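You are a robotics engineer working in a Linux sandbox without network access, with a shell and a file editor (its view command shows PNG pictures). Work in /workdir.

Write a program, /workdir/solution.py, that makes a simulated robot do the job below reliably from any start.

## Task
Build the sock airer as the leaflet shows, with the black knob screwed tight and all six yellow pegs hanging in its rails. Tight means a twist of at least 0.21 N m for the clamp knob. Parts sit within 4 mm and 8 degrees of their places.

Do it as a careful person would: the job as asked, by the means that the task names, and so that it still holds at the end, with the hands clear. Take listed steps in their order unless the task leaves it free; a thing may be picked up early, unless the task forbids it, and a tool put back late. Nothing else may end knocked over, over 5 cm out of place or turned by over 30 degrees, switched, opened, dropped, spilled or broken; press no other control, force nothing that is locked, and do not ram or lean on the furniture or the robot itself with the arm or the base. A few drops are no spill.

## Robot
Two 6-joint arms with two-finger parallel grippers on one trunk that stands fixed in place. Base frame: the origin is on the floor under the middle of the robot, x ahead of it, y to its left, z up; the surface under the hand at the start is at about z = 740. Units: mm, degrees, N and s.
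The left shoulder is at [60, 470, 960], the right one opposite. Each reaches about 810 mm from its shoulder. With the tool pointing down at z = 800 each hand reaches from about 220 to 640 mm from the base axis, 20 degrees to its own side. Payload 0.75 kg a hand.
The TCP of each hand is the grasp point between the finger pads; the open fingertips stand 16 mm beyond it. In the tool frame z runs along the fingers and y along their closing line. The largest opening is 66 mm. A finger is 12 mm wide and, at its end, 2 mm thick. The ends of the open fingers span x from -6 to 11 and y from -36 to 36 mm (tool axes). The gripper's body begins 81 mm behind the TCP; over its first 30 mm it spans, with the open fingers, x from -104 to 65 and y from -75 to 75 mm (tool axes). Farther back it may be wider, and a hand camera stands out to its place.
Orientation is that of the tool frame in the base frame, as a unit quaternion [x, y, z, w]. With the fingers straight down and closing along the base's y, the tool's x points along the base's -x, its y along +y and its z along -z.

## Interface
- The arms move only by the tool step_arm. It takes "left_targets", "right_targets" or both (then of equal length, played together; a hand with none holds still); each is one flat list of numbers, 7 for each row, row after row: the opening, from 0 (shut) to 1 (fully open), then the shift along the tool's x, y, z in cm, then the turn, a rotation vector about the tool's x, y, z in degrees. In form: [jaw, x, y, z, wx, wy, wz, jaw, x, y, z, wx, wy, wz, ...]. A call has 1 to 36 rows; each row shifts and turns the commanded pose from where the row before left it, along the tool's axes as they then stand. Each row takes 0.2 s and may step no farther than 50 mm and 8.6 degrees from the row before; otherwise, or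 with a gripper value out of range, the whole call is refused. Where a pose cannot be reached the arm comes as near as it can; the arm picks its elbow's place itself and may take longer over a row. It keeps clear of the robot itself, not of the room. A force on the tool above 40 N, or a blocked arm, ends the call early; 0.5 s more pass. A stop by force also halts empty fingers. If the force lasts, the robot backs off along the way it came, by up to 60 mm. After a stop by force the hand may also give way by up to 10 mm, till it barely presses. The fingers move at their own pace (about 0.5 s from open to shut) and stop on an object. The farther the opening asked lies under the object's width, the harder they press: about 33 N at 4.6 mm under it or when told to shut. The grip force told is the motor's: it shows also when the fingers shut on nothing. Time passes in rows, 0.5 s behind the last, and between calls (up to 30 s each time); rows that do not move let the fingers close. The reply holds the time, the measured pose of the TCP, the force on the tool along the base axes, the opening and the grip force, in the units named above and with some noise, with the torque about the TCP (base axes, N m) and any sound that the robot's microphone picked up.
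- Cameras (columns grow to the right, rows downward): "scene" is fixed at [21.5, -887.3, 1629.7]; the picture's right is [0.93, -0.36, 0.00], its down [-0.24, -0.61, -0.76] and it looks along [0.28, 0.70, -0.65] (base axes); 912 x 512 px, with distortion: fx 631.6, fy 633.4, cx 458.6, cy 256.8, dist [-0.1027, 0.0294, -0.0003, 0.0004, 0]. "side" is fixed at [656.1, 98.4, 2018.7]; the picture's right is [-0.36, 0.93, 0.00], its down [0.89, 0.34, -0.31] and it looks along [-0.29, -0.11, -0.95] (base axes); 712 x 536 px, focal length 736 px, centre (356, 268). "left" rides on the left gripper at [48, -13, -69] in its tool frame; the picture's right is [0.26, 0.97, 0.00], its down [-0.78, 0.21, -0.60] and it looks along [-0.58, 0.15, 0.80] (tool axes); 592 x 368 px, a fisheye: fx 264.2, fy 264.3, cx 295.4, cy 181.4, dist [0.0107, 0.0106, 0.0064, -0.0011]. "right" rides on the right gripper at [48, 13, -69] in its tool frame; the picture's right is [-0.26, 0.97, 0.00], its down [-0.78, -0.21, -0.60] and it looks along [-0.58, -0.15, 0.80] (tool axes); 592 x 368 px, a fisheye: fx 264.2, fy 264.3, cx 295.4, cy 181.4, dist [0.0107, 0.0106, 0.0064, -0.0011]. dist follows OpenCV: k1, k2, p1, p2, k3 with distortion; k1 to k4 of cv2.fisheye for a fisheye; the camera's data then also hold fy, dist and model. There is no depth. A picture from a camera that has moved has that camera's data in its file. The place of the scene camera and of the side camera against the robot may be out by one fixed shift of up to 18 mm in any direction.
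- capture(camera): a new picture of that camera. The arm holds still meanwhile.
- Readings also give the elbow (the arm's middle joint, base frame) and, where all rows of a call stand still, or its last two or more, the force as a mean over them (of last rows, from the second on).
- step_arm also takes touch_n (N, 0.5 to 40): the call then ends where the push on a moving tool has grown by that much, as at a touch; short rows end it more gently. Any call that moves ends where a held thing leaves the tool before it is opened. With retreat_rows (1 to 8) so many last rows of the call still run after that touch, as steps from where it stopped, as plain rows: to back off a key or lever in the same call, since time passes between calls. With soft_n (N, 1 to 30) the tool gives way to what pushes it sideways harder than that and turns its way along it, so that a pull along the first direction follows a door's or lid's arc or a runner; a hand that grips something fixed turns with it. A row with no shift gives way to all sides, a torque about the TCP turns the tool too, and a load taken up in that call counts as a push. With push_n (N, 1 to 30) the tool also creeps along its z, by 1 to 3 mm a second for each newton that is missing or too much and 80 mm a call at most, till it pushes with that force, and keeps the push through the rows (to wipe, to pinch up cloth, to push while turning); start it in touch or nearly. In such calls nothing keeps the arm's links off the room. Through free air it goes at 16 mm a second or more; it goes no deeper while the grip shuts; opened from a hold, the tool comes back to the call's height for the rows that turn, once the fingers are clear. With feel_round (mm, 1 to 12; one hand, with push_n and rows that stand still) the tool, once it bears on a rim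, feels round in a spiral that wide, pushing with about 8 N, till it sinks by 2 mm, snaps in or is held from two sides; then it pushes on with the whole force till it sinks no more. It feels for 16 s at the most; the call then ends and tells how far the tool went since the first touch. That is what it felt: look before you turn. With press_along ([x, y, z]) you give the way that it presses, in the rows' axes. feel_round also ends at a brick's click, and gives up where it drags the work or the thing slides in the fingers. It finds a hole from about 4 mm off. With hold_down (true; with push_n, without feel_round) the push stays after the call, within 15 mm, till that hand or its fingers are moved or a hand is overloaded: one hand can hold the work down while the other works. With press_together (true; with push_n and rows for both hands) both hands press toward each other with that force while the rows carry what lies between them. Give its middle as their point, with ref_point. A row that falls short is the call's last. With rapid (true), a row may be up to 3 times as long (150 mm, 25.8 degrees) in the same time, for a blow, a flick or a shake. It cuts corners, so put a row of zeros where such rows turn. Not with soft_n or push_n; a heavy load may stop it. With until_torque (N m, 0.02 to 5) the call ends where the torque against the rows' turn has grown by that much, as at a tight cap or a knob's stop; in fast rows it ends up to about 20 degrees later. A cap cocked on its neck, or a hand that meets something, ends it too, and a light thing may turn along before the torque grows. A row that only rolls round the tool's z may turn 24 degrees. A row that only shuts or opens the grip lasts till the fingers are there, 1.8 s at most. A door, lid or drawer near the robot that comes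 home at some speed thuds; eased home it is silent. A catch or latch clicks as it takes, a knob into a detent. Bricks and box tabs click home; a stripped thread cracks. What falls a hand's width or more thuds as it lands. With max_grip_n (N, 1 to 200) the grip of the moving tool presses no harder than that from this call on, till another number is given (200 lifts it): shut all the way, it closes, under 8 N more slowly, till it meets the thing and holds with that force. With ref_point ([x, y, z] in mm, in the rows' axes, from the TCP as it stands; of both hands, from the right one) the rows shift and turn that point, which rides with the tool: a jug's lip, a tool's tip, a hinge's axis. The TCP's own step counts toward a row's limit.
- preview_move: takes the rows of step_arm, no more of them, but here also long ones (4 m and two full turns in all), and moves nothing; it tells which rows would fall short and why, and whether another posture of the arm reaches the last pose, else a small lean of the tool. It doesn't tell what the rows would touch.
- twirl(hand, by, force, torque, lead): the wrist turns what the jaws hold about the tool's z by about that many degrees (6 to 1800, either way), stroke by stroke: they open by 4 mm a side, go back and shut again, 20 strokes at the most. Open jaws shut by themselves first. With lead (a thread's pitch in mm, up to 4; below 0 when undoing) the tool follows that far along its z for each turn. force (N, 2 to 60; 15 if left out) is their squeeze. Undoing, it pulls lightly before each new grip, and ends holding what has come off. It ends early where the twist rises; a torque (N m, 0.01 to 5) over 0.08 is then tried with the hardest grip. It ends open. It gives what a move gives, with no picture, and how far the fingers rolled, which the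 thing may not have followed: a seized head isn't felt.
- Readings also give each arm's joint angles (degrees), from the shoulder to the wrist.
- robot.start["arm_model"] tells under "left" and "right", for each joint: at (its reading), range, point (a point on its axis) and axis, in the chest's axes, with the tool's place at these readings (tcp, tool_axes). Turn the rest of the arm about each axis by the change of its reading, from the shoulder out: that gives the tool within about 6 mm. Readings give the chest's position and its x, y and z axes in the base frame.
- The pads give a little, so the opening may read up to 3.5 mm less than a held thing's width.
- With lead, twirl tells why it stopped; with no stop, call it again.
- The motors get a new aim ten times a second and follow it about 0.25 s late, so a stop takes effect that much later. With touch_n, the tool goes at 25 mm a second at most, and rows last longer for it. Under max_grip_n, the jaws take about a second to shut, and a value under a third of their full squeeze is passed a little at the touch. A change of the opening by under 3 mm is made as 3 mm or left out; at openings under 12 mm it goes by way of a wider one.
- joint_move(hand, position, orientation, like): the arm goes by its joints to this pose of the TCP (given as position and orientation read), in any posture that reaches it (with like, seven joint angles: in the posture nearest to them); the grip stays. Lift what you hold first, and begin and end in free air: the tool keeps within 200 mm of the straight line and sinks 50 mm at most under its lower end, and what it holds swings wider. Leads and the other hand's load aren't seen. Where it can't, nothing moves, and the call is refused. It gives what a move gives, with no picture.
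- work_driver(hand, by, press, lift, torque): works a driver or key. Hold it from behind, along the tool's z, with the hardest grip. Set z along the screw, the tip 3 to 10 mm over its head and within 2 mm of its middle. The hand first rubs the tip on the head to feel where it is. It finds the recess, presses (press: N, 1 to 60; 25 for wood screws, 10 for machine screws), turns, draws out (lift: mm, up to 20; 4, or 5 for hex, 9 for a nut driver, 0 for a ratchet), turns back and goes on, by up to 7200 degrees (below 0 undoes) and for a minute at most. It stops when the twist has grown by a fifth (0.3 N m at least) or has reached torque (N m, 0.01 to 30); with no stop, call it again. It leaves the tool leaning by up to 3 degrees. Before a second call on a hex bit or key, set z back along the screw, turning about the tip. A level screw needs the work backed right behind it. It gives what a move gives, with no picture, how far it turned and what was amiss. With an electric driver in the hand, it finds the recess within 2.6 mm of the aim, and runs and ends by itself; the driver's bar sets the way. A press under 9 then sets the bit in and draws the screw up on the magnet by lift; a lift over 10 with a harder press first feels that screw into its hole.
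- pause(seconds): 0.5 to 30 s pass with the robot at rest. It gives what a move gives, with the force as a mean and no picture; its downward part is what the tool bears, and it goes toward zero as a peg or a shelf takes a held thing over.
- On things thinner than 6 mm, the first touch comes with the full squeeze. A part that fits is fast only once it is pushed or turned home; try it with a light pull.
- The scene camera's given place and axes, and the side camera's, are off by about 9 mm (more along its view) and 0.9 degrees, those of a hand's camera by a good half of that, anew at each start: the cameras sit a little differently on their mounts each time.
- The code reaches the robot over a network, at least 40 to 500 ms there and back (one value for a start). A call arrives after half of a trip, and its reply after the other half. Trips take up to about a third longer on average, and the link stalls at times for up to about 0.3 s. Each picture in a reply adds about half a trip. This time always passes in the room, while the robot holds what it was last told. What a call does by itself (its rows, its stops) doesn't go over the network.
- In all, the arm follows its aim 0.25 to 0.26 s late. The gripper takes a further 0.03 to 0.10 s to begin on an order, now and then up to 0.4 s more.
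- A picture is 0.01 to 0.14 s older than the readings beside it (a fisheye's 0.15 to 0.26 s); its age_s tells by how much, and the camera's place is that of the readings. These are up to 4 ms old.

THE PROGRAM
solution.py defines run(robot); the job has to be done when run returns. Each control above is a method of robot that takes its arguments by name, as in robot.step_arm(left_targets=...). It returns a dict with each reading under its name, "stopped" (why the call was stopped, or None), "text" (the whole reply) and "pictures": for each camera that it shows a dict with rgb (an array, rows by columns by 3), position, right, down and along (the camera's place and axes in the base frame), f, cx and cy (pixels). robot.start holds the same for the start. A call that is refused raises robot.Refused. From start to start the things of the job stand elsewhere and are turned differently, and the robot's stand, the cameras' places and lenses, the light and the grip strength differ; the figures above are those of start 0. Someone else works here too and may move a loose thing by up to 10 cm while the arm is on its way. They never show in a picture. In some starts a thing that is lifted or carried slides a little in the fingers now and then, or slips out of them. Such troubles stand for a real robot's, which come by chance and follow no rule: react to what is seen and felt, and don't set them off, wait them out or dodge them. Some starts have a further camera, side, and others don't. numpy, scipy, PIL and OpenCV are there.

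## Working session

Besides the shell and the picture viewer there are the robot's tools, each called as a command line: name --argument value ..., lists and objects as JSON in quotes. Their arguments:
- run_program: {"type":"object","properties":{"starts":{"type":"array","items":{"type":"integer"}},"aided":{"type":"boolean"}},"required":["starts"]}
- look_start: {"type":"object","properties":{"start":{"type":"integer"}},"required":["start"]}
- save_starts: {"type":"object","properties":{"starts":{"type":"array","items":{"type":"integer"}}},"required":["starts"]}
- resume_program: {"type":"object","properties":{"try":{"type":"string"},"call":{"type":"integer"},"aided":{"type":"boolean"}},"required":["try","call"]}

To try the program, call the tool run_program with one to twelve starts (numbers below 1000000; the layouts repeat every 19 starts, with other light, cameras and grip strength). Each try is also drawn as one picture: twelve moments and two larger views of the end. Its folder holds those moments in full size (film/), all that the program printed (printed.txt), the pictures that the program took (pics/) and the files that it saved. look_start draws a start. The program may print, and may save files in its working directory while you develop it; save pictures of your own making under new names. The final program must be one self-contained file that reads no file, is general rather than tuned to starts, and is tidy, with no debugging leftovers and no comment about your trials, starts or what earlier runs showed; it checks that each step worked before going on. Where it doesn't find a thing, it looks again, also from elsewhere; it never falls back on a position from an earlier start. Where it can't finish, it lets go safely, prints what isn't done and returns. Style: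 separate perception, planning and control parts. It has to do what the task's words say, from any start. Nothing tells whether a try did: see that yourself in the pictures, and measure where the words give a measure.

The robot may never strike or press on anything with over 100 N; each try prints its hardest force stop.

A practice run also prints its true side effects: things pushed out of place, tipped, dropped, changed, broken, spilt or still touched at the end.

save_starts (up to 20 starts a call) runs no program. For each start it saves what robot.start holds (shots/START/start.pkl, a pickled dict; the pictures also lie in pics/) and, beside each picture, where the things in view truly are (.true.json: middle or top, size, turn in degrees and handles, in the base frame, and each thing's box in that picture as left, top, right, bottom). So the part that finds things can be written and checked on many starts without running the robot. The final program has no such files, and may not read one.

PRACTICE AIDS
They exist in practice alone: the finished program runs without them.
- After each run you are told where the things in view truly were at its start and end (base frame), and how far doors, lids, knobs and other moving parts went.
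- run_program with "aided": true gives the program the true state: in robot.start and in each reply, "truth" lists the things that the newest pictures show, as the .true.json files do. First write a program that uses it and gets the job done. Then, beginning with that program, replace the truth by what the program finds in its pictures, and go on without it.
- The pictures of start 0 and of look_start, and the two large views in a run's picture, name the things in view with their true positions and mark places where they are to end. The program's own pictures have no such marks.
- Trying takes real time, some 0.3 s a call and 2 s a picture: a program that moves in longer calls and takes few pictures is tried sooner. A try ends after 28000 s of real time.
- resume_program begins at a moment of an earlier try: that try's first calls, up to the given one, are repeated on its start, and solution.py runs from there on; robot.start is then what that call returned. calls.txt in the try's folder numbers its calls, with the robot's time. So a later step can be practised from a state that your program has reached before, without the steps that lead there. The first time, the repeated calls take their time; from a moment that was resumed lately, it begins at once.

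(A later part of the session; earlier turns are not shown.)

```bash
cd /workdir; cat src/j_job.py
```

```text
# ======================================================================================
# The job
# ======================================================================================

# Joint angles of the left arm and openings with which its camera sees the whole table; the right arm mirrors them.
SURVEY = [([-60, 0, 100, 5, 76, -53], 33), ([-56, 28, 62, 20, 75, -100], 66), ([-37, 41, 39, -14, 86, -135], 66),
          ([-29, 36, 45, 0, 86, -2], 12), ([-32, 35, 48, 11, 86, 134], 33), ([-11, 35, 46, 2, 99, 67], 66),
          ([15, 7, 90, -13, 90, 116], 50), ([-20, -21, 122, 11, 88, 51], 66)]
MOST_TROUBLES, MOST_REPEATS, MOST_STEPS = 14, 5, 160


class Job:
    """Decides what to do next from what is known, and does it."""

    def __init__(self, robot):
        self.arms = {side: Arm(robot, side) for side in SIDES}
        self.models = {side: arm.model for side, arm in self.arms.items()}
        self.world, self.refusal = None, robot.Refused
        self.seatings, self.relays = {}, collections.Counter()
        self.is_known = False

    def go(self, arm, joints):
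        """Moves an empty hand; before anything is known of the table, it stays high over it."""
        if self.world:
            travel_to(arm, self.world, joints)
        else:
            unhindered(arm.follow([joints], learn=False))

    def sweep(self):
        """Pictures of the whole table from both hands."""
        views = []
        self.go(self.arms["right"], mirrored(PARKED, "right"))
        for side, arm in self.arms.items():
            for joints, opening in SURVEY[::1 if side == "left" else -1]:
                joints = mirrored(joints, side)
                if not self.world or Body(arm.model, opening).clearance(self.world.obstacles(), joints) > 12:
                    arm.jaw = opening / 66
                    self.go(arm, joints)
                    views.append(arm.look())
            self.go(arm, mirrored(PARKED, side))
        return views

    def close_ups(self, points):
        """Pictures of places on the table from several sides."""
        views = []
        for point in points:
            for side, joints in places_to_look_from(self.models, point, self.world.obstacles()):
                arm = self.arm_for(side)
                arm.jaw = 1.0
                travel_to(arm, self.world, joints)
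                views.append(arm.look())
        return views

    def take_stock(self):
        """Finds out where everything is. What is not found is looked for again from close by."""
        views = self.sweep()
        if self.world is None:
            calibrate(views)
            self.world = World([], None)
        world = self.world
        survey(views, world)
        if world.missing(KIT):
            points = sorted(world.ground.strangers(), key=lambda point: abs(point[1]))[:len(world.missing(KIT)) + 1]
            survey(views + self.close_ups(points + [part.middle() for part in stack_of(world.tower)[-1:]]), world)
        self.seatings.clear()

    def arm_for(self, side):
        """One arm, once the other is out of the way."""
        for other, arm in self.arms.items():
            if other != side:
                park(arm, self.world)
        return self.arms[side]

    def relay(self, move):
        arm = self.arm_for(move.side)
        pick(arm, self.world, move.thing, move.grasp)
        put_down(arm, self.world, move.goal)

    def slide(self, move):
        slide_base(self.arm_for(move.side), self.world, move.thing, move.grasp, move.goal)

    def seat(self, move):
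        arm = self.arm_for(move.side)
        pick(arm, self.world, move.thing, move.grasp)
        insert(arm, self.world, move.goal)

    def seating(self, index):
        """The cost of seating a part once its turn has come, for each arm and grasp."""
        if index not in self.seatings:
            self.seatings[index] = seating_costs(self.models, self.world.seats(index), self.world.foreseen(index)).min(0)
        return self.seatings[index]

    def relay_for(self, thing, index):
        """The best move of a loose part to a place where it hinders nothing and is handy when its turn comes."""
        world = self.world
        way = [] if world.tower else way_of_base(world.loose("base")[0].pose, world.site)[::2]
        later = world.overhead(index).plus(*world.loose(), *[Thing("base", pose) for pose in way])
        move = best_relay(self.models, thing, self.seating(index), world.obstacles(), later)
        TRACE("relay for", thing.kind, index, thing.middle()[:2], move.cost, move.side, move.goal[:2, 3] if move.side else None)
        return move

    def pairs(self, kind):
        """For the loose parts of a kind: the cost of seating each without a relay, the part, and its number."""
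        world, indices = self.world, self.world.open_places(kind)
        pairs = pair_up(self.models, world.loose(kind), [self.seating(index) for index in indices], world.overhead(indices[0]))
        return [(cost, thing, indices[k]) for cost, thing, k in pairs]

    def set_aside(self, thing, depth=0):
        move = self.relay_for(thing, next(index for _, other, index in self.pairs(thing.kind) if other is thing))
        if np.isfinite(move.cost):
            self.relay(move)
        else:
            self.free(thing, lambda obstacles: taking_costs(self.models, thing, obstacles).min(), depth)

    def free(self, thing, cost_among, depth=0):
        """Moves away the loose part that most hinders the handling of a thing, or else plans a skewed grip."""
        obstacles = self.world.obstacles()
        near = sorted((other for other in self.world.loose() if other is not thing and other.kind != "base"),
                      key=lambda other: other.distance(thing.middle()[None])[0])[:4]
        costs = [cost_among(obstacles.without(other)) for other in near]
        TRACE("free", thing.kind, [t.kind for t in near], np.array(costs))
        if np.isfinite(cost_among(obstacles)):
            near = []
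        elif np.isinf(cost_among(obstacles.without(*near))):
            for thing.skew in (15, -15, 25, -25, 0):
                if thing.skew and np.isfinite(cost_among(obstacles.without(*near))):
                    return
            near = []
        if depth > 2 or not near:
            if self.world.daring < 9:
                self.world.daring += 3
                raise Rethink("there is little room")
            raise Trouble(f"no way to take the {thing.kind}")
        self.set_aside(near[int(np.argmin(costs))], depth + 1)

    def choose_site(self):
        world, base = self.world, self.world.loose("base")[0]
        loose = [thing for thing in world.loose() if thing is not base]
        fixed = world.obstacles().without(*world.loose())
        for site in rank_sites(self.models, base, loose, fixed)[:60:3]:
            if np.isfinite(best_slide(self.models, base, site, fixed).cost):
                return site
        raise Trouble("no room to build")

    def place_base(self):
        """One step toward having the base where both arms can work on it."""
        world, base = self.world, self.world.loose("base")[0]
        if world.site is None:
            world.site = self.choose_site()
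            TRACE("site", base.pose[:2, 3], world.site[:2, 3], heading(world.site[:3, 0]))
        ways = base.pose @ symmetries("base")
        distances, angles = gap(world.site, ways)
        if max(distances[0], angles.min()) < 12 + 4 * max(self.relays[0] - 1, 0):
            base.pose = ways[angles.argmin()]
            world.tower[0] = base
            self.seatings.clear()
            return
        way = way_of_base(base.pose, world.site)[:, :2, 3]
        blockers = [thing for thing in world.loose() if thing is not base and lies_in_way(thing, way)]
        if blockers:
            return self.set_aside(min(blockers, key=lambda thing: taking_costs(self.models, thing, world.obstacles()).min()))
        move = best_slide(self.models, base, world.site, world.obstacles())
        TRACE("slide", move.cost, move.side)
        if np.isfinite(move.cost):
            self.relays[0] += 1
            self.slide(move)
        else:
            self.free(base, lambda obstacles: best_slide(self.models, base, world.site, obstacles).cost)

    def lay_out(self):
        """Moves a small part that would be hard to get at, or to hand over, once the rails are up."""
        pairs = [pair for kind in ("peg", "knob", "disc") if self.world.loose(kind) for pair in self.pairs(kind)]
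        for cost, thing, index in sorted(pairs, key=lambda pair: -pair[0]):
            if cost > self.seating(index).min() + 3 * RELAY_COST and self.relays[index] < (3 if cost < DEAD_END else 6):
                move = self.relay_for(thing, index)
                if move.cost < min(cost, DEAD_END):
                    self.relays[index] += 1
                    self.relay(move)
                    return True
        return False

    def add_part(self, kind):
        """One step toward having the next part of a kind in its seat."""
        world, models = self.world, self.models
        if KIT.index(kind) <= KIT.index("red rail") and self.lay_out():
            return
        obstacles, moves = world.obstacles(), []
        for _, thing, index in self.pairs(kind):
            seats = world.seats(index)
            costs = seating_costs(models, seats, obstacles.without(thing)) + taking_costs(models, thing, obstacles)
            moves.append((cheapest(costs, thing, seats), index))
        move, index = min(moves, key=lambda entry: entry[0].cost)
        TRACE("direct", kind, index, move.thing.middle()[:2], move.cost, move.side)
        if move.cost > self.seating(index).min() + 2 * RELAY_COST:
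            relays = [(self.relay_for(other.thing, k), k) for other, k in moves if other is move or np.isinf(move.cost)]
            relay, k = min(relays, key=lambda entry: entry[0].cost)
            if relay.cost + 2 * self.relays[k] < move.cost and self.relays[k] < 8:
                self.relays[k] += 1
                return self.relay(relay)
        if np.isfinite(move.cost):
            self.seat(move)
        else:
            self.free(move.thing, lambda others: taking_costs(models, move.thing, others).min())

    def screw(self):
        costs = {side: strain(arm.model, over_knob(arm, self.world, 15), 30) for side, arm in self.arms.items()}
        screw_knob(self.arm_for(min(costs, key=costs.get)), self.world)
        self.world.is_tight = True

    def undone(self):
        """The steps of the leaflet that are still to do."""
        world = self.world or World([], None)
        steps = [KIT[index] for index in world.open_places()]
        if not world.is_tight:
            steps.insert(len([step for step in steps if step != "peg"]), "tightening")
        return steps

    def step(self):
        step = self.undone()[0]
        if step == "tightening":
            self.screw()
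        elif not self.world.loose(step):
            raise Trouble(f"the {step} is not to be seen")
        elif step == "base":
            self.place_base()
        else:
            self.add_part(step)

    def clear_hands(self):
        """Gets both hands empty and clear; one that fails three times to put its load down just opens."""
        for arm in self.arms.values() if self.world else ():
            for action in (empty_hand, empty_hand, empty_hand, drop_load, park):
                try:
                    action(arm, self.world)
                except (Trouble, self.refusal) as trouble:
                    TRACE("TROUBLE clearing", str(trouble))
                    print("Trouble:", trouble)

    def advance(self):
        """Does the next step, planning it anew as often as a close look shows things to be other than thought."""
        for _ in range(MOST_REPEATS):
            try:
                self.step()
                self.world.daring = 0
                return
            except Rethink as news:
                TRACE("RETHINK", str(news))
                reason = str(news)
        raise Trouble(reason)

    def build(self):
        """Does step after step. After any trouble, and at the end, it frees the hands and looks over the table again."""
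        troubles = []
        for _ in range(MOST_STEPS):
            CHECK(self)
            try:
                if not self.is_known:
                    self.clear_hands()
                    self.take_stock()
                    self.is_known = True
                elif self.undone():
                    self.advance()
                    self.is_known = bool(self.undone())
                else:
                    break
            except (Trouble, self.refusal) as trouble:
                print("Trouble:", trouble)
                TRACE("TROUBLE", str(trouble), [f.name for f in _tb.extract_tb(trouble.__traceback__)][2:])
                troubles.append((str(trouble), self.undone()))
                self.is_known = False
                if len(troubles) > MOST_TROUBLES or troubles.count(troubles[-1]) > MOST_REPEATS:
                    break


def run(robot):
    job = Job(robot)
    job.build()
    job.clear_hands()
    print("Not done: " + ", ".join(job.undone()) if job.undone() else "The airer is built.")
```

```bash
cd /workdir; cat src/i_seating.py
```

```text
# ======================================================================================
# Control: seating the parts and screwing the knob tight
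# ======================================================================================

# How a part finds its hole: how much it leans, and how far inside the hole its lowest corner is aimed; the steps of
# edging it on (how far past the hole's corner, with how much twist); how far it sinks once it is in; the depths at
# which it is then set upright, and the twists tried at each. The knob has the hole itself, so it leans the other way.
Start = collections.namedtuple("Start", "lean inset steps sinking depths twists")
STARTS = {
    "post": Start(4.5, 3.0, [(-1.7, 0), (-0.4, 0), (0.9, 0), (2.2, 0), (3.4, 0), (4, 1.5), (4.5, -1.5), (5, 3), (5.5, -3), (6, 0)],
                  3.6, (10, 16), (0, 2, -2)),
    "peg": Start(7.0, 2.0, [(1.25 * k - 0.75, 0) for k in range(8)], 3.6, (10, 16), (0,)),
    "knob": Start(-6.0, 1.8, [(0.7 * k - 1, 0) for k in range(9)], 1.7, (6.5,), (0, 5)),
}
TIGHT, FIRM = 0.25, 0.32


def watch_tower(arm, world, schedule=NARROW):
    """A glance at the tower, which may tell nothing if the fingers and their load hide most of it."""
    view, in_sight, support = glance(arm, world, schedule)
    if in_sight > 120 and support < DOUBTFUL:
        raise Trouble("the airer is not where it was")
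    return view


def watch_hole(arm, world, seat):
    """Corrects where the hand is by the edges round a hole alone."""
    view, mouth = arm.look(), seat.pose(ENTRY[seat.kind])[:3, 3]
    view.camera, view.tool = arm.drift @ view.camera, arm.drift @ view.tool
    height = carry(view.tool, arm.load.pose[None, :3, 3])[0, 2]
    watch_load(arm, view)
    holder, support = see_detail(view, seat.anchor, mouth, 34, world.things)
    if support > DOUBTFUL:
        sight = (view.camera[:3, 3] - mouth) / (view.camera[2, 3] - mouth[2])
        arm.drift = seat.anchor.pose @ inverse(holder) @ arm.drift
        arm.drift = shift(*sight * (height - (arm.tool() @ arm.load.pose)[2, 3])) @ arm.drift
    TRACE("hole", support, miss(arm, seat.pose(ENTRY[seat.kind])), view=view, things=[Thing(seat.anchor.kind, holder), Thing(arm.load.kind, view.tool @ arm.load.pose)])


def look_past_load(arm, world, seat):
    """Brings the held part near its seat, where it hides little of the tower, and looks; if need be from elsewhere too."""
    offsets = np.array(list(itertools.product((0, 22, -22, 45, -45), (0, 22, -22, 45, -45), (0, 20))))
    joints = arm.model.joints(shift(*offsets.T) @ hold_at(arm, seat.pose(ENTRY[seat.kind] + 18)))
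    room = Body(arm.model, arm.opening, arm.load).clearance(world.obstacles(), np.nan_to_num(joints))
    merits = np.full(len(joints), -np.inf)
    for k in np.nonzero((joint_margin(joints) > 1) & (room > 3))[0]:
        in_sight = tower_in_sight([arm.imagine(joints[k])], world.tower, world.things)
        merits[k] = np.log(np.sqrt(np.minimum(in_sight, 100)).sum() + 1) - length(offsets[k]) / 110
    for _ in range(3):
        k = merits.argmax()
        travel_to(arm, world, joints[k])
        TRACE("look past", offsets[k], merits[k])
        if glance(arm, world, WIDE)[2] > DOUBTFUL:
            return
        merits[length(offsets - offsets[k]) < 35] -= 1
    raise Trouble("the airer is not where it was")


def hover(arm, place, tolerance, look):
    """Brings the held part to `place(6)`, just over the point of first touch, and checks that by looks."""
    for is_looking in (True, True, False, False):
        unhindered(arm.approach(hold_at(arm, place(18)), hold_at(arm, place(6))))
        if is_looking:
            look()
        TRACE("hover", miss(arm, place(6)))
        if length(miss(arm, place(6))[:2]) < tolerance:
            break


def aside(attempt):
    """A small shift of the aim, another one for each attempt after the second."""
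    return shift(*turn("z", 137 * attempt)[:3, 0] * 1.2 * (attempt > 1))


def start_on_stud(arm, world, seat, attempt):
    """Lowers the part straight over the post's tip, and tells whether it went on."""
    entry = ENTRY[seat.kind]
    hover(arm, lambda height: seat.pose(entry + height) @ aside(attempt), 0.9, lambda: watch_tower(arm, world))
    for depth, least in ((7, 2), (13, 8)):
        arm.glide(hold_at(arm, seat.pose(entry - depth) @ aside(attempt)), pace=4, learn=False)
        watch_tower(arm, world, WIDE)
        TRACE("sunk", miss(arm, seat.pose(entry)), arm.force)
        if miss(arm, seat.pose(entry))[2] > -least:
            return False
    return True


def find_notch(arm, world, seat):
    """Lines the red rail up just over the white one, till their notches go into each other."""
    for attempt in range(5):
        hover(arm, lambda height: seat.pose(7 + height) @ aside(attempt), 0.7, lambda: watch_tower(arm, world))
        arm.glide(hold_at(arm, seat.pose(2) @ aside(attempt)), pace=4, learn=False)
        watch_tower(arm, world, WIDE)
        TRACE("notch", attempt, miss(arm, seat.pose()), arm.force)
        if miss(arm, seat.pose())[2] < 6:
            break


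def leaning(kind, corner):
    """The turn that makes one corner of an upright part's foot its lowest."""
    return from_twist(np.array([0, 0, 0, -corner[1], corner[0], 0]) * STARTS[kind].lean)


def ranked_corners(arm, world, mouth):
    """The corners of a hole, the best first to edge a part toward.

    The wrist should not swing the part downward, and the airer has least play outward and clockwise.
    """
    outward = unit((mouth[:3, 3] - SHOULDERS[arm.side]) * [1, 1, 0])
    spoke = (mouth[:3, 3] - world.tower[0].pose[:3, 3]) * [1, 1, 0]

    def cost(corner):
        tool, way = hold_at(arm, mouth @ leaning(arm.load.kind, corner)), mouth[:3, :3] @ corner
        rise = way @ outward * (tool[:3, 2] @ outward)
        return min(strain(arm.model, tool, 20), 30) + 6 * max(-rise, 0) + 3 * (way @ spoke < -20) + 3 * (np.cross(spoke, way)[2] > 20)

    return sorted((X + Y, X - Y, Y - X, -X - Y), key=cost)


def start_leaning(arm, world, seat, attempt):
    """Dips the leaning part's lowest corner into the hole, and edges it to the hole's corner. Tells whether it sank in."""
    kind, start = seat.kind, STARTS[seat.kind]
    corner, inset = ranked_corners(arm, world, seat.pose(ENTRY[kind]))[attempt // 2 % 3], start.inset + attempt % 2
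    hover(arm, lambda height: seat.pose(ENTRY[kind] + height + 1) @ shift(*-inset * corner) @ leaning(kind, corner), 1.3,
          lambda: watch_hole(arm, world, seat) if kind == "peg" else watch_tower(arm, world))
    mouth, aim = seat.pose(ENTRY[kind]), arm.joints
    swings, spin = arm.swings(arm.load.pose[:3, 3])
    first, steps, is_blocked, rim = miss(arm, mouth)[2], [(-inset, 0), *start.steps], False, 0.0
    for _ in range(20):
        offset, steps = miss(arm, mouth)[:3], steps[is_blocked:]
        if is_blocked and kind == "knob":  # It sinks too little to be judged by its height alone.
            rim = max(rim, offset[2] - 0.5)
        if offset[2] < rim - start.sinking - 0.6 or is_blocked and offset @ corner > 10 or not steps:
            break
        way = mouth[:3, :3] @ ((inset + steps[0][0]) * corner + (offset[2] - first - 2) * Z)
        is_blocked = not arm.tap(aim + way @ swings + steps[0][1] * spin, is_blocked)
        TRACE("tap", steps[0], miss(arm, mouth)[:3] * (corner + Z), miss(arm, mouth)[5], shoulder_torque(arm))
    return miss(arm, mouth)[2] < rim - start.sinking and set_upright(arm, world, seat)


def set_upright(arm, world, seat):
    """Stands a part up that leans in its hole, pushing it on, and tells whether it went deeper."""
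    start, mouth = STARTS[seat.kind], seat.pose(ENTRY[seat.kind])
    arm.drift = mouth @ from_twist(miss(arm, mouth) * [-0.5, -0.5, 0, 0, 0, -1]) @ inverse(mouth) @ arm.drift
    for depth in start.depths:
        for twist in start.twists:
            arm.glide(hold_at(arm, mouth @ shift(z=-depth) @ turn("z", twist)), pace=4, learn=False)
            if seat.kind == "knob":
                watch_tower(arm, world, WIDE)
            TRACE("upright", miss(arm, mouth), shoulder_torque(arm))
            if miss(arm, mouth)[2] < 4.5 - depth:
                break
        else:
            return False
    return True


def comes_free(arm, world, seat):
    """Lifts a part that seems not to have gone in. A knob that its thread has caught brings the post along, and is put back."""
    low = arm.tool()
    arm.glide(shift(z=12 - miss(arm, seat.pose(ENTRY[seat.kind]))[2]) @ low, learn=False)
    if seat.kind != "knob":
        watch_tower(arm, world, WIDE)
        return True
    lifted = glance(arm, world, WIDE, (0, 0))[2]
    if lifted > SURE:
        return True
    arm.glide(low, pace=4, learn=False)
    return glance(arm, world, WIDE)[2] < lifted + 0.12


def insert(arm, world, seat):
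    """Seats the held part, lets go of it, and makes sure that it is home."""
    look_past_load(arm, world, seat)
    for attempt in range(4 if seat.kind == "post" else 7):
        entered = (start_leaning if seat.kind in STARTS else start_on_stud)(arm, world, seat, attempt)
        TRACE("RESULT", seat.kind, seat.index, attempt, entered, arm.side, arm.joints.round())
        if entered:
            break
        if not comes_free(arm, world, seat):
            set_upright(arm, world, seat)
            break
    else:
        raise Trouble(f"the {seat.kind} does not go in")
    if seat.kind == "red rail":
        find_notch(arm, world, seat)
    if seat.kind != "knob":
        arm.glide(hold_at(arm, seat.pose(1 if seat.kind == "peg" else -2)), pace=4, learn=False)
        TRACE("lowered", miss(arm, seat.pose()), arm.force)
    part = let_go(arm, world)
    part.pose = seat.pose(6 * (seat.kind == "knob"))
    view = watch_tower(arm, world, WIDE)
    lift, support = see_lift([view], part, seat.pose(), ENTRY[seat.kind], world.things)
    TRACE("SEATED", seat.kind, lift, support, view=view, things=[part])
    if support < DOUBTFUL:
        raise Trouble(f"the {seat.kind} is not in its seat")
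    if not is_home(seat.kind, lift):
        raise Trouble(f"the {seat.kind} is stuck above its seat")
    world.add(part, seat)


def over_knob(arm, world, height):
    """The upright pose of the tool that has the pads at a height over the disc, with the hand turned far back."""
    centre = carry(world.tower[POST].pose @ within_holder(KNOB), Z[None] * (height + PAD[2]))[0]
    tool = shift(*centre) @ POINTING_DOWN
    return tool @ turn("z", -140 - arm.model.joints(tool)[5])


def fresh_grip(arm, angle):
    arm.set_opening(44)
    arm.roll(angle, 23)
    arm.set_opening(0)
    if abs(arm.opening - GRIPS["knob"][2]) > 3.6:
        raise Trouble("the fingers missed the knob")


def tighten(arm, idle):
    """Turns the knob on slowly, with new grips in case one slips, and returns the greatest twist beyond that of a free turn."""
    twist = 0.0
    for angle in (-60, -38, -16):
        fresh_grip(arm, angle)
        for _ in range(4):
            arm.roll(arm.command[5] + 3, 1)
            twist = max(twist, abs(arm.torque[2]) - idle)
            TRACE("tighten", arm.joints[5], arm.torque[2], idle, arm.opening)
            if twist > FIRM:
                return twist
    return twist


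def screw_knob(arm, world):
    """Runs the knob down its thread stroke by stroke, tightens it, and makes sure that it lies on the disc."""
    arm.jaw = 1.0
    travel_to(arm, world, arm.model.joints(over_knob(arm, world, 50)))
    for height in (40, 15, 15):
        watch_tower(arm, world, WIDE)
        unhindered(arm.approach(over_knob(arm, world, height + 15), over_knob(arm, world, height)))
    TRACE("over knob", to_twist(inverse(over_knob(arm, world, 15)) @ arm.tool()))
    arm.relax()
    idle, twist = [], 0.0
    for _ in range(14):
        fresh_grip(arm, -150)
        stopped = arm.roll(150, 12, until_torque=0.15)
        TRACE("stroke", stopped, arm.opening, arm.joints[5], arm.torque, to_twist(inverse(over_knob(arm, world, 15)) @ arm.tool())[:3])
        if stopped:
            twist = tighten(arm, np.median(idle or [0.05]))
        else:
            idle.append(abs(arm.torque[2]))
        if twist > TIGHT:
            break
    withdraw(arm, 44)
    knob, seat = world.tower[KNOB], world.seats(KNOB)[0]
    view = watch_tower(arm, world, WIDE)
    lift, support = see_lift([view], Thing("knob", knob.pose), seat.pose(), ENTRY["knob"], world.obstacles().without(knob).things)
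    TRACE("KNOB", twist, lift, support)
    if twist <= TIGHT or lift > KNOB_HOME:
        raise Trouble("the knob is not screwed home")
```

```bash
cd /workdir; cat src/e_world.py; cat src/d_finding.py
```

```text
class Seat:
    """The place of the airer's part number `index`, fixed to the part that takes it."""

    def __init__(self, index, anchor, relative):
        self.index, self.kind, self.anchor, self.relative = index, KIT[index], anchor, relative

    def pose(self, lift=0.0):
        return self.anchor.pose @ self.relative @ shift(z=lift)


class World:
    """What is known of the table: its ground, the things that are not in a hand, and what is built.

    `tower` maps numbers of the airer's parts to things; `site` is where its base is to stand.
    `foreign` is the ground as it was when the whole kit was first found: nothing that it shows is a part.
    """

    def __init__(self, things, ground):
        self.things, self.ground, self.foreign = things, ground, None
        self.tower, self.site, self.is_tight, self.daring = {}, None, False, 0.0

    def obstacles(self):
        return Obstacles(self.things, self.ground, self.daring)

    def foreseen(self, index):
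        """The obstacles, apart from loose parts, when that part's turn has come."""
        return self.obstacles().without(*self.loose()).plus(*[self.planned(k) for k in self.open_places() if k < index])

    def overhead(self, index):
        """The same for fetching that part, with room for the rails to swing as the knob is tightened."""
        yaws = (4, -11) if index > KNOB and not self.is_tight else ()
        return self.foreseen(index).plus(*[Thing(kind, self.planned(KIT.index(kind)).pose @ turn("z", yaw))
                                           for kind in PEG_HOLES for yaw in yaws])

    def loose(self, *kinds):
        return [thing for thing in self.things if thing.kind in (kinds or KIT) and thing not in self.tower.values()]

    def missing(self, kinds):
        return list((collections.Counter(kinds) - collections.Counter(thing.kind for thing in self.things)).elements())

    def open_places(self, *kinds):
        return [index for index, kind in enumerate(KIT) if index not in self.tower and kind in (kinds or KIT)]

    def planned(self, index):
        """A part of the airer where it is going to be."""
        return Thing(KIT[index], (self.tower[0].pose if self.tower else self.site) @ AIRER[index].pose)

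    def seats(self, index):
        """The seats of a part, one for each way round that it can go."""
        holder, ways = HOLDERS[index], symmetries(KIT[index])
        anchor = self.tower.get(holder) or self.planned(holder)
        return [Seat(index, anchor, within_holder(index) @ way) for way in ways[::len(ways) // 8 or 1]]

    def add(self, thing, seat):
        """Counts a thing as built in."""
        thing.pose = seat.anchor.pose @ within_holder(seat.index)
        self.tower[seat.index] = thing


KNOB_HOME = 4.5


def is_home(kind, lift):
    """Whether a part that far above its seat is as deep in as it goes without turning."""
    return lift < {"red rail": 5.5, "knob": 16, "peg": 20}.get(kind, 8)


def find_tower(views, world):
    """Fits the tower anew; if it is not near its old place, its base is looked for everywhere."""
    def fit(reach):
        best = sorted(views, key=lambda view: -tower_in_sight([view], world.tower, []).sum())[:6]
        return see_tower(best, world.tower, world.loose(), WIDE, reach)

    if fit((12, 24)) < 0.5:
        for base in find_things(views, ["base"], []):
            moved = shift(*(base.pose - world.tower[0].pose)[:2, 3])
            for part in world.tower.values():
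                part.pose = moved @ part.pose
            fit((3, 90))
    near = [view for view in views if tower_in_sight([view], world.tower, []).sum() > 100]
    fit_tower(near, stack_of(world.tower), world.loose(), NARROW)


def see_in_seat(views, world, index):
    """The part that the pictures show in or just above a seat, and its lift; (None, inf) if there is none."""
    known = world.tower.get(index)
    seated = known.pose if known else world.seats(index)[0].pose()
    screens, fits = [other for other in world.tower.values() if other is not known], []
    views = best_views(views, Thing(KIT[index], seated), 4, screens)
    for highest, doubt in ((0, 0), (ENTRY[KIT[index]], 0.08)):
        part = Thing(KIT[index], seated)
        lift, support = see_lift(views, part, seated, highest, screens)
        fits.append((support + colour_share(views, part, screens) / 2 - doubt, part, lift))
        TRACE("in seat", index, lift, support, colour_share(views, part, screens))
    merit, part, lift = max(fits, key=lambda fit: fit[0])
    return (part, lift) if merit > 0.62 else (None, np.inf)


def check_seats(views, world):
    """Counts as built what the pictures show at home in its seat. A part that is stuck above its seat counts as loose."""
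    def check(index):
        part, lift = see_in_seat(views, world, index)
        if part and is_home(part.kind, lift):
            world.tower.setdefault(index, Thing(part.kind, part.pose @ shift(z=-lift)))
        else:
            world.tower.pop(index, None)
            loose.extend([part] if part and all(length(part.middle() - other.middle()) > 20 for other in loose) else [])
        if index == KNOB and lift > KNOB_HOME:
            world.is_tight = False
        return index in world.tower

    loose = [thing for thing in world.things if thing not in world.tower.values() and thing.lowest() < TABLE_Z + 60]
    any(check(index) for index in range(min(len(stack_of(world.tower)), KNOB), 0, -1))
    for index in range(KNOB + 1, len(KIT)):
        if HOLDERS[index] in world.tower:
            check(index)
        else:
            world.tower.pop(index, None)
    world.things = [*world.tower.values(), *loose]


def survey(views, world):
    """Brings what is known of the table up to date with pictures of all of it."""
    label_colours(views)
    if world.tower:
        find_tower(views, world)
        check_seats(views, world)
        for view in views:
            view.place()
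    if len(world.tower) == 1:
        world.tower = {}
    tower = list(world.tower.values())
    world.things = tower + still_there(views, [thing for thing in world.things if thing not in tower], tower)
    world.things += find_things(views, world.missing(KIT + FURNISHINGS), world.things, tower[1:], world.foreign)
    world.things += find_things(views, world.missing(KIT), world.things, world.things, world.foreign)
    settle_all(views, [thing for thing in world.things if thing not in tower], tower)
    world.ground = Ground(views, world.things)
    if not world.foreign and not world.missing(KIT):
        world.foreign = world.ground
    TRACE("stock", sorted(world.tower), world.missing(KIT + FURNISHINGS), [(t.kind, t.middle().round().tolist(), round(heading(t.pose[:3, 0])), round(float(t.pose[2, 2]), 1)) for t in world.loose()])


# ======================================================================================
# Perception: colours, calibration, and finding the things on the table
# ======================================================================================

COLOURS = ("other", "table", "clear", "plain", "black", "wood", "yellow", "red", "blue")
TABLE_BOUNDS = np.array([[180.0, -600.0], [780.0, 600.0]])
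TABLE_DEPTH = 520.0
LEAFLET_WIDTH, LEAFLET_SLOPE = 420.0, 1.8
PLATFORM_FRONT, PLATFORM_TOP = 195.0, 836.0


def tints(view):
    """For each pixel: log ratios of red and of blue to green, and the log brightness."""
    logs = np.log(cv2.GaussianBlur(view.image, (0, 0), 0.9) + 8)
    return logs[..., 0] - logs[..., 1], logs[..., 2] - logs[..., 1], logs[..., 1]


def label_colours(views):
    """Gives each view a picture of colour names, judged against the table's own colour."""
    grid = np.stack(np.meshgrid(np.arange(300, 580, 8.0), np.arange(-400, 400, 8.0), [TABLE_Z]), -1).reshape(-1, 3)
    for model in dict.fromkeys(view.model for view in views):
        own = [(view, view.cells(view.project(grid))) for view in views if view.model is model]
        ground = np.concatenate([np.stack(tints(view), -1)[cells][~view.hidden[cells]] for view, cells in own])
        table = np.percentile(ground, 35, axis=0)
        for width in (0.12, 0.08, 0.06, 0.06):
            table = np.median(ground[(np.abs(ground - table) < [width, 2.5 * width, 9]).all(1)], axis=0)
        for view, _ in own:
            red, blue, light = (part - level for part, level in zip(tints(view), table))
            rules = {"blue": (blue > 0.25) & (blue - red > 0.4),
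                     "red": (red > 0.58) & (blue > -0.4),
                     "yellow": (red > 0.07) & (blue < -0.12 - 1.15 * red),
                     "wood": red > 0.21,
                     "black": (light < -0.45) & (red + 0.4 * blue > 0.075),
                     "plain": red + 0.15 * blue > 0.075,
                     "other": (red < -0.25) | (blue < -0.3),
                     "clear": red < -0.035}
            view.labels = np.select(list(rules.values()), [COLOURS.index(name) for name in rules],
                                    COLOURS.index("table")).astype(np.uint8)


def colour_spots(view, colour, height, least, most):
    """Rays to the middles of whole patches of one colour with a fitting area (mm2)."""
    count, labels = cv2.connectedComponents((view.labels == COLOURS.index(colour)).astype(np.uint8))
    cut = labels[cv2.dilate(view.hidden.astype(np.uint8), np.ones((3, 3), np.uint8)) > 0]
    spots = []
    for label in np.setdiff1d(np.nonzero(np.bincount(labels.ravel()) > 30)[0], np.append(cut, 0)):
        rays = view.rays(np.argwhere(labels == label)[:, ::-1])
        dips = np.maximum(-(rays @ view.camera[2, :3]), 0.2)
        area = len(rays) * ((view.camera[2, 3] - TABLE_Z - height) / dips.mean() / view.focal[0]) ** 2
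        if dips.mean() > 0.5 and least < area < most:
            spots.append(unit((rays / dips[:, None] ** 4).sum(0)))
    return spots


def calibrate_roughly(views):
    """First fit of the arms' errors: red, blue and yellow spots must agree between the views."""
    marks = (("red", 12, 2500, 9000), ("blue", 7, 900, 4500), ("yellow", 38, 200, 1400))
    spots = [(i, k, ray, TABLE_Z + mark[1]) for i, view in enumerate(views) for k, mark in enumerate(marks)
             for ray in colour_spots(view, *mark)]
    index, kind, rays, heights = (np.array(column) for column in zip(*spots))
    a, b = np.nonzero(np.triu((kind[:, None] == kind) & (index[:, None] != index)))
    models = list(dict.fromkeys(view.model for view in views))

    def differences(x):
        for model, part in zip(models, x.reshape(len(models), 9)):
            model.errors[:9] = part * ARM_SPREADS[:9]
        cameras = np.array([view.model.camera(view.joints) for view in views])[index]
        ways = (cameras[:, :3, :3] @ rays[:, :, None])[..., 0]
        places = cameras[:, :2, 3] + ways[:, :2] * ((heights - cameras[:, 2, 3]) / ways[:, 2])[:, None]
        return places[a] - places[b]

    x = np.zeros(9 * len(models))
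    for spread in np.geomspace(50, 4, 16):
        misfit = differences(x)
        slopes = np.stack([(differences(x + nudge) - misfit) / 0.01 for nudge in 0.01 * np.eye(len(x))], -1)
        trust = np.where(kind[a] == 2, 0.5 * (spread < 20), 1.0)
        weights = trust * np.exp(-(misfit ** 2).sum(1) / (2 * spread ** 2)) / max(spread / 2, 4) ** 2
        x -= np.linalg.solve(np.einsum("n,nij,nik->jk", weights, slopes, slopes) + np.eye(len(x)),
                             np.einsum("n,nij,ni->j", weights, slopes, misfit) + x)
    differences(x)
    for view in views:
        view.place()


class Votes:
    """For each cell of the space over the table, the share of views that see each colour there."""

    def __init__(self, views, step, height, ignored=()):
        self.step = step
        self.origin = np.append(TABLE_BOUNDS[0], TABLE_Z + step / 2)
        axes = [np.arange(low, high, step) for low, high in zip(self.origin, [*TABLE_BOUNDS[1], TABLE_Z + height])]
        self.points = np.stack(np.meshgrid(*map(np.float32, axes), indexing="ij"), -1)
        points = self.points.reshape(-1, 3)
        votes = np.zeros((len(COLOURS), len(points)), np.float32)
        for view in views:
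            hidden = view.hidden | view.covered_by(hull for thing in ignored for hull in thing.hulls())
            for some in np.array_split(np.arange(len(points)), 40):
                local = carry(inverse(view.camera).astype(np.float32), points[some])
                cells = view.cells(view.pixels(local))
                votes[view.labels[cells], some] += ~hidden[cells] * (350 / np.maximum(length(local), 300)) ** 3
        votes /= votes.sum(0) + 0.2
        self.shares = votes.reshape(len(COLOURS), *self.points.shape[:3])

    def share(self, *colours):
        return sum(self.shares[COLOURS.index(colour)] for colour in colours)

    def best_poses(self, kind, taken, count, foreign):
        """Resting poses whose inside shows the thing's colour and whose surroundings do not."""
        shape = SHAPES[kind]
        empty = np.minimum(self.share("table", "clear") * 2.5, 1)
        own = self.share(*shape.looks())
        inside, outside = (own, -own) if shape.colour == "clear" else (own - empty, (empty - own) / 2)
        seeds = ndimage.uniform_filter(inside[:, :, 2], 3) > 0.15
        seeds = np.argwhere(seeds)
        seeds = seeds[(seeds % (2 if shape.radius > 60 else 1) == 0).all(1)]
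        for thing in [*taken, foreign] if foreign else taken:
            seeds = seeds[thing.distance(self.points[seeds[:, 0], seeds[:, 1], 2]) > 3]
        pad = int(shape.radius / self.step) + 6
        inside, outside = (np.pad(volume, ((pad, pad), (pad, pad), (0, 0))) for volume in (inside, outside))
        strides = np.array(inside.strides) // inside.itemsize
        rng = np.random.default_rng(0)
        body, halo = (rng.permutation(shape.cloud(max(3.5, shape.radius / 40), *bounds)) for bounds in ((-99, -2), (7, 13)))
        found = []
        for way, rest in enumerate(resting_poses(kind)):
            sweep = 360 / len(symmetries(kind)) if way == 0 else 360
            poses = turn("z", np.arange(0, sweep, np.clip(250 / shape.radius, 2, 15))) @ rest
            scores = np.zeros((len(poses), len(seeds)))
            for volume, cloud in ((inside, body), (outside, halo)):
                heights = carry(rest, cloud)[:, 2] - TABLE_Z
                cloud = cloud[(heights > 1) & (heights < self.step * volume.shape[2] - 1)][:90]
                for score, cells in zip(scores, np.round((carry(poses, cloud) - self.origin * Z) / self.step).astype(int)):
                    score += volume.ravel()[((seeds + pad) @ strides[:2])[:, None] + cells @ strides].mean(1)
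            best = scores.argmax(0)
            found += [(score - 0.05 * (way > 0), way, seed, poses[k]) for score, seed, k in zip(scores.max(0), seeds, best)]
        chosen = []
        for score, way, seed, pose in sorted(found, key=lambda entry: -entry[0]):
            if len(chosen) == count or score < 0.25:
                break
            if all(way != other or length(seed - place) * self.step > 22 for _, other, place, _ in chosen):
                chosen.append((score, way, seed, shift(*self.points[seed[0], seed[1], 0, :2]) @ pose))
        return [(score, pose) for score, _, _, pose in chosen]


def best_views(views, thing, count, screens=()):
    """The views that show most of the thing."""
    seen = [EdgeSamples.of(view, thing, screens).worth.sum() for view in views]
    return [views[k] for k in np.argsort(seen)[::-1][:count]]


def see_notch(views, rail, others):
    """Turns a rail over if its notch fits the pictures better that way."""
    def support(pose):
        detail = Thing(rail.kind, pose).around(rail.middle(), 22)
        slack = freedom(detail, shift(*rail.middle()), [0.7, 0.7, 0.2, 0, 0, 0.3])
        return adjust(views, {detail: slack}, (2, 1.5, 1), screens=others, view_spreads=STILL)[detail]

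    views = best_views(views, rail.around(rail.middle(), 22), 4, others)
    if support(rail.turned_over()) > support(rail.pose) + 0.03:
        rail.pose = rail.turned_over()


def see_hole(views, knob, others):
    """Turns the knob over if the pictures show the dark spot of its hole on its top, or none on its foot."""
    spots, evidence = np.append([[0, 0, 0]], 8.5 * ROUND[::3, :3, 0], 0), 0
    for pose, sign in ((knob.pose, -1), (knob.turned_over(), 1)):
        points, darkness = carry(pose, spots), []
        for view in views:
            eye, cells = view.camera[:3, 3], view.cells(view.project(points))
            is_hidden = view.hidden[cells].any() or any(blocked(eye, points, other, 1).any() for other in others if other is not knob)
            if unit(points[0] - eye) @ pose[:3, 2] > 0.5 and length(points[0] - eye) < 450 and not is_hidden:
                middle, *around = view.image[cells].mean(1) + 5
                darkness.append(np.log(np.percentile(around, 25) / middle))
        TRACE("hole", sign, np.array(darkness))
        evidence += sign * (np.median(darkness) - 0.16) if darkness else 0
    if evidence > 0:
        knob.pose = knob.turned_over()


def fit_resting(views, thing, others):
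    """Fits a thing that lies on the table, tries its other ways to stand, and returns the support."""
    tries = []
    schedule = (7, 5, 4, 3, 2, 1.5, 1) if thing.kind == "cover" else (3, 2, 1.5, 1)
    for pose in look_alikes(thing):
        trial = Thing(thing.kind, pose)
        support = adjust(views, {trial: lying_freedom(trial, 5, 12)}, schedule, screens=others, view_spreads=STILL)
        tries.append((support[trial] - 0.04 * (1 - trial.pose[2, 2]), trial.pose))
    support, thing.pose = max(tries, key=lambda entry: entry[0])
    if "rail" in thing.kind:
        see_notch(views, thing, others)
    if thing.kind == "knob":
        see_hole(views, thing, others)
    return support


def look_alikes(thing):
    """Poses that colours alone cannot tell from the thing's own."""
    if thing.kind == "base":
        return thing.pose @ turn("z", [0, 30, 60])
    if thing.kind == "knob":
        upright, lying = resting_poses("knob")
        return shift(*thing.middle()[:2]) @ np.array([upright, *turn("z", np.arange(0, 180, 30)) @ lying])
    axis = {"peg": 2, "white rail": 0, "red rail": 0}.get(thing.kind)
    if axis is None:
        return [thing.pose]
    if abs(thing.pose[2, axis]) > 0.9:
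        return shift(*thing.middle()) @ turn("z", np.arange(0, 180, 30)) @ shift(*-thing.middle()) @ thing.pose
    return [shift(*thing.middle()[:2]) @ turn("z", heading(thing.pose[:3, axis]) - heading(rest[:3, axis])) @ rest
            for rest in resting_poses(thing.kind) if abs(rest[2, axis]) < 0.9]


def overlaps(a, b):
    return (b.distance(carry(a.pose, a.shape.cloud(max(4.0, a.shape.radius / 20), -99, -1))) < -5).any()


def find_things(views, kinds, known, ignored=(), foreign=None):
    """Finds things of the given kinds (one for each mention) beside those already known, and off the `foreign` ground."""
    if not kinds:
        return []
    votes = Votes(views, 4.0, 108, ignored)
    found = []
    for kind in [kind for kind in SEARCH_ORDER if kind in kinds]:
        wanted, rated = kinds.count(kind), []
        others = known + found
        candidates = votes.best_poses(kind, others, wanted + 3, foreign)
        if kind == "post":
            candidates = [(1.2, block.pose @ shift(z=6)) for block in others if block.kind == "post block"] + candidates
        for score, pose in candidates:
            if score > min(candidates[:wanted], key=lambda entry: entry[0])[0] - 0.25:
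                thing = Thing(kind, pose)
                support = fit_resting(best_views(views, thing, 6), thing, others)
                rated.append((score + 1.5 * support, thing, score, support))
        TRACE("candidates", kind, [(r[1].middle()[:2].round().tolist(), round(float(r[2]), 2), round(float(r[3]), 2)) for r in rated])
        for _, thing, _, support in sorted(rated, key=lambda entry: -entry[0]):
            rivals = [other for other in known + found if (kind, other.kind) != ("post", "post block")]
            if wanted and support > (0.15 if kind == "cover" else 0.38) and not any(overlaps(thing, other) for other in rivals):
                found.append(thing)
                wanted -= 1
    return found


SEARCH_ORDER = ("base", "hub", "disc", "red rail", "white rail", "peg block", "post block", "post", "peg", "knob", "cover")
FURNISHINGS = ["peg block", "post block", "cover"]


def calibrate(views):
    """Finds both arms' errors from the survey's pictures."""
    adjust(views, {}, (7, 6, 5, 4, 3, 2, 1, 1), calibrate=True)
    label_colours(views)
    calibrate_roughly(views)
    marks = find_things(views, ["base", "hub", "disc", "red rail", "white rail", "peg block", "post block"], [])
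    adjust(views, {thing: lying_freedom(thing, 20, 5) for thing in marks}, (4, 3, 2.5, 2, 1.5, 1, 1), calibrate=True)


class Ground:
    """The table's outline and the heights of whatever stands on it apart from the known things."""

    def __init__(self, views, known):
        votes = Votes(views, 6.0, 280, ignored=known)
        self.step, self.origin = votes.step, votes.origin[:2]
        bare = votes.share("table", "clear")
        top = cv2.morphologyEx((bare[:, :, 0] > 0.6).astype(np.uint8), cv2.MORPH_OPEN, np.ones((5, 5), np.uint8))
        self.table = cv2.fillConvexPoly(np.zeros_like(top), cv2.convexHull(cv2.findNonZero(top)), 1) > 0
        filled = bare < 0.12
        foot = filled[:, :, 1] & (votes.share(*COLOURS)[:, :, 1] > 0.6) & ndimage.binary_erosion(self.table, iterations=3, border_value=1)
        foot = ndimage.binary_dilation(ndimage.binary_opening(foot, np.ones((2, 2))))
        filled = ndimage.binary_dilation(filled, np.ones((3, 3, 1)))
        self.heights = foot * np.cumprod(filled[:, :, 1:], axis=2).sum(2) * self.step + foot * self.step
        self.wall = self.origin[0] + self.step * np.nonzero(self.table.any(1))[0][0] + TABLE_DEPTH
        self.fill_in()

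    def fill_in(self):
        """Thin things are thicker than they seem, and what is as wide as a leaflet slopes back like one."""
        labels, count = ndimage.label(self.heights)
        for label in range(1, count + 1):
            patch = labels == label
            if patch.sum() * self.step ** 2 < 900:
                self.heights[ndimage.binary_dilation(patch)] = self.heights[patch].max()
            if patch.any(0).sum() * self.step > LEAFLET_WIDTH / 2:
                depth = np.cumsum(np.cumsum(patch, axis=0) > 0, axis=0) * self.step
                self.heights = np.where(depth > 0, np.minimum(depth * LEAFLET_SLOPE, 280), self.heights)
        solid = self.heights[..., None] > np.arange(60) * self.step
        self.free = (ndimage.distance_transform_edt(~solid, self.step) - self.step / 2).astype(np.float32)

    def strangers(self):
        """The middles of the small things that were not recognised."""
        labels, count = ndimage.label(self.heights)
        patches = [np.argwhere(labels == label) for label in range(1, count + 1)]
        return [np.append(self.origin + self.step * cells.mean(0), TABLE_Z + 20) for cells in patches if len(cells) * self.step ** 2 < 9000]

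    def cells(self, points):
        cells = (points - [*(self.origin - self.step / 2), TABLE_Z]) / self.step
        return tuple(np.clip(cells, 0, np.array(self.free.shape) - 1).astype(int).T)

    def distance(self, points):
        """Distance of points from the table, the robot's platform, the wall and the unknown things."""
        x, _, z = points.T
        platform = np.hypot(np.maximum(x - PLATFORM_FRONT, 0), np.maximum(z - PLATFORM_TOP, 0))
        return np.minimum(np.minimum(self.free[self.cells(points)], z - TABLE_Z + 1), np.minimum(platform, self.wall - x))
```

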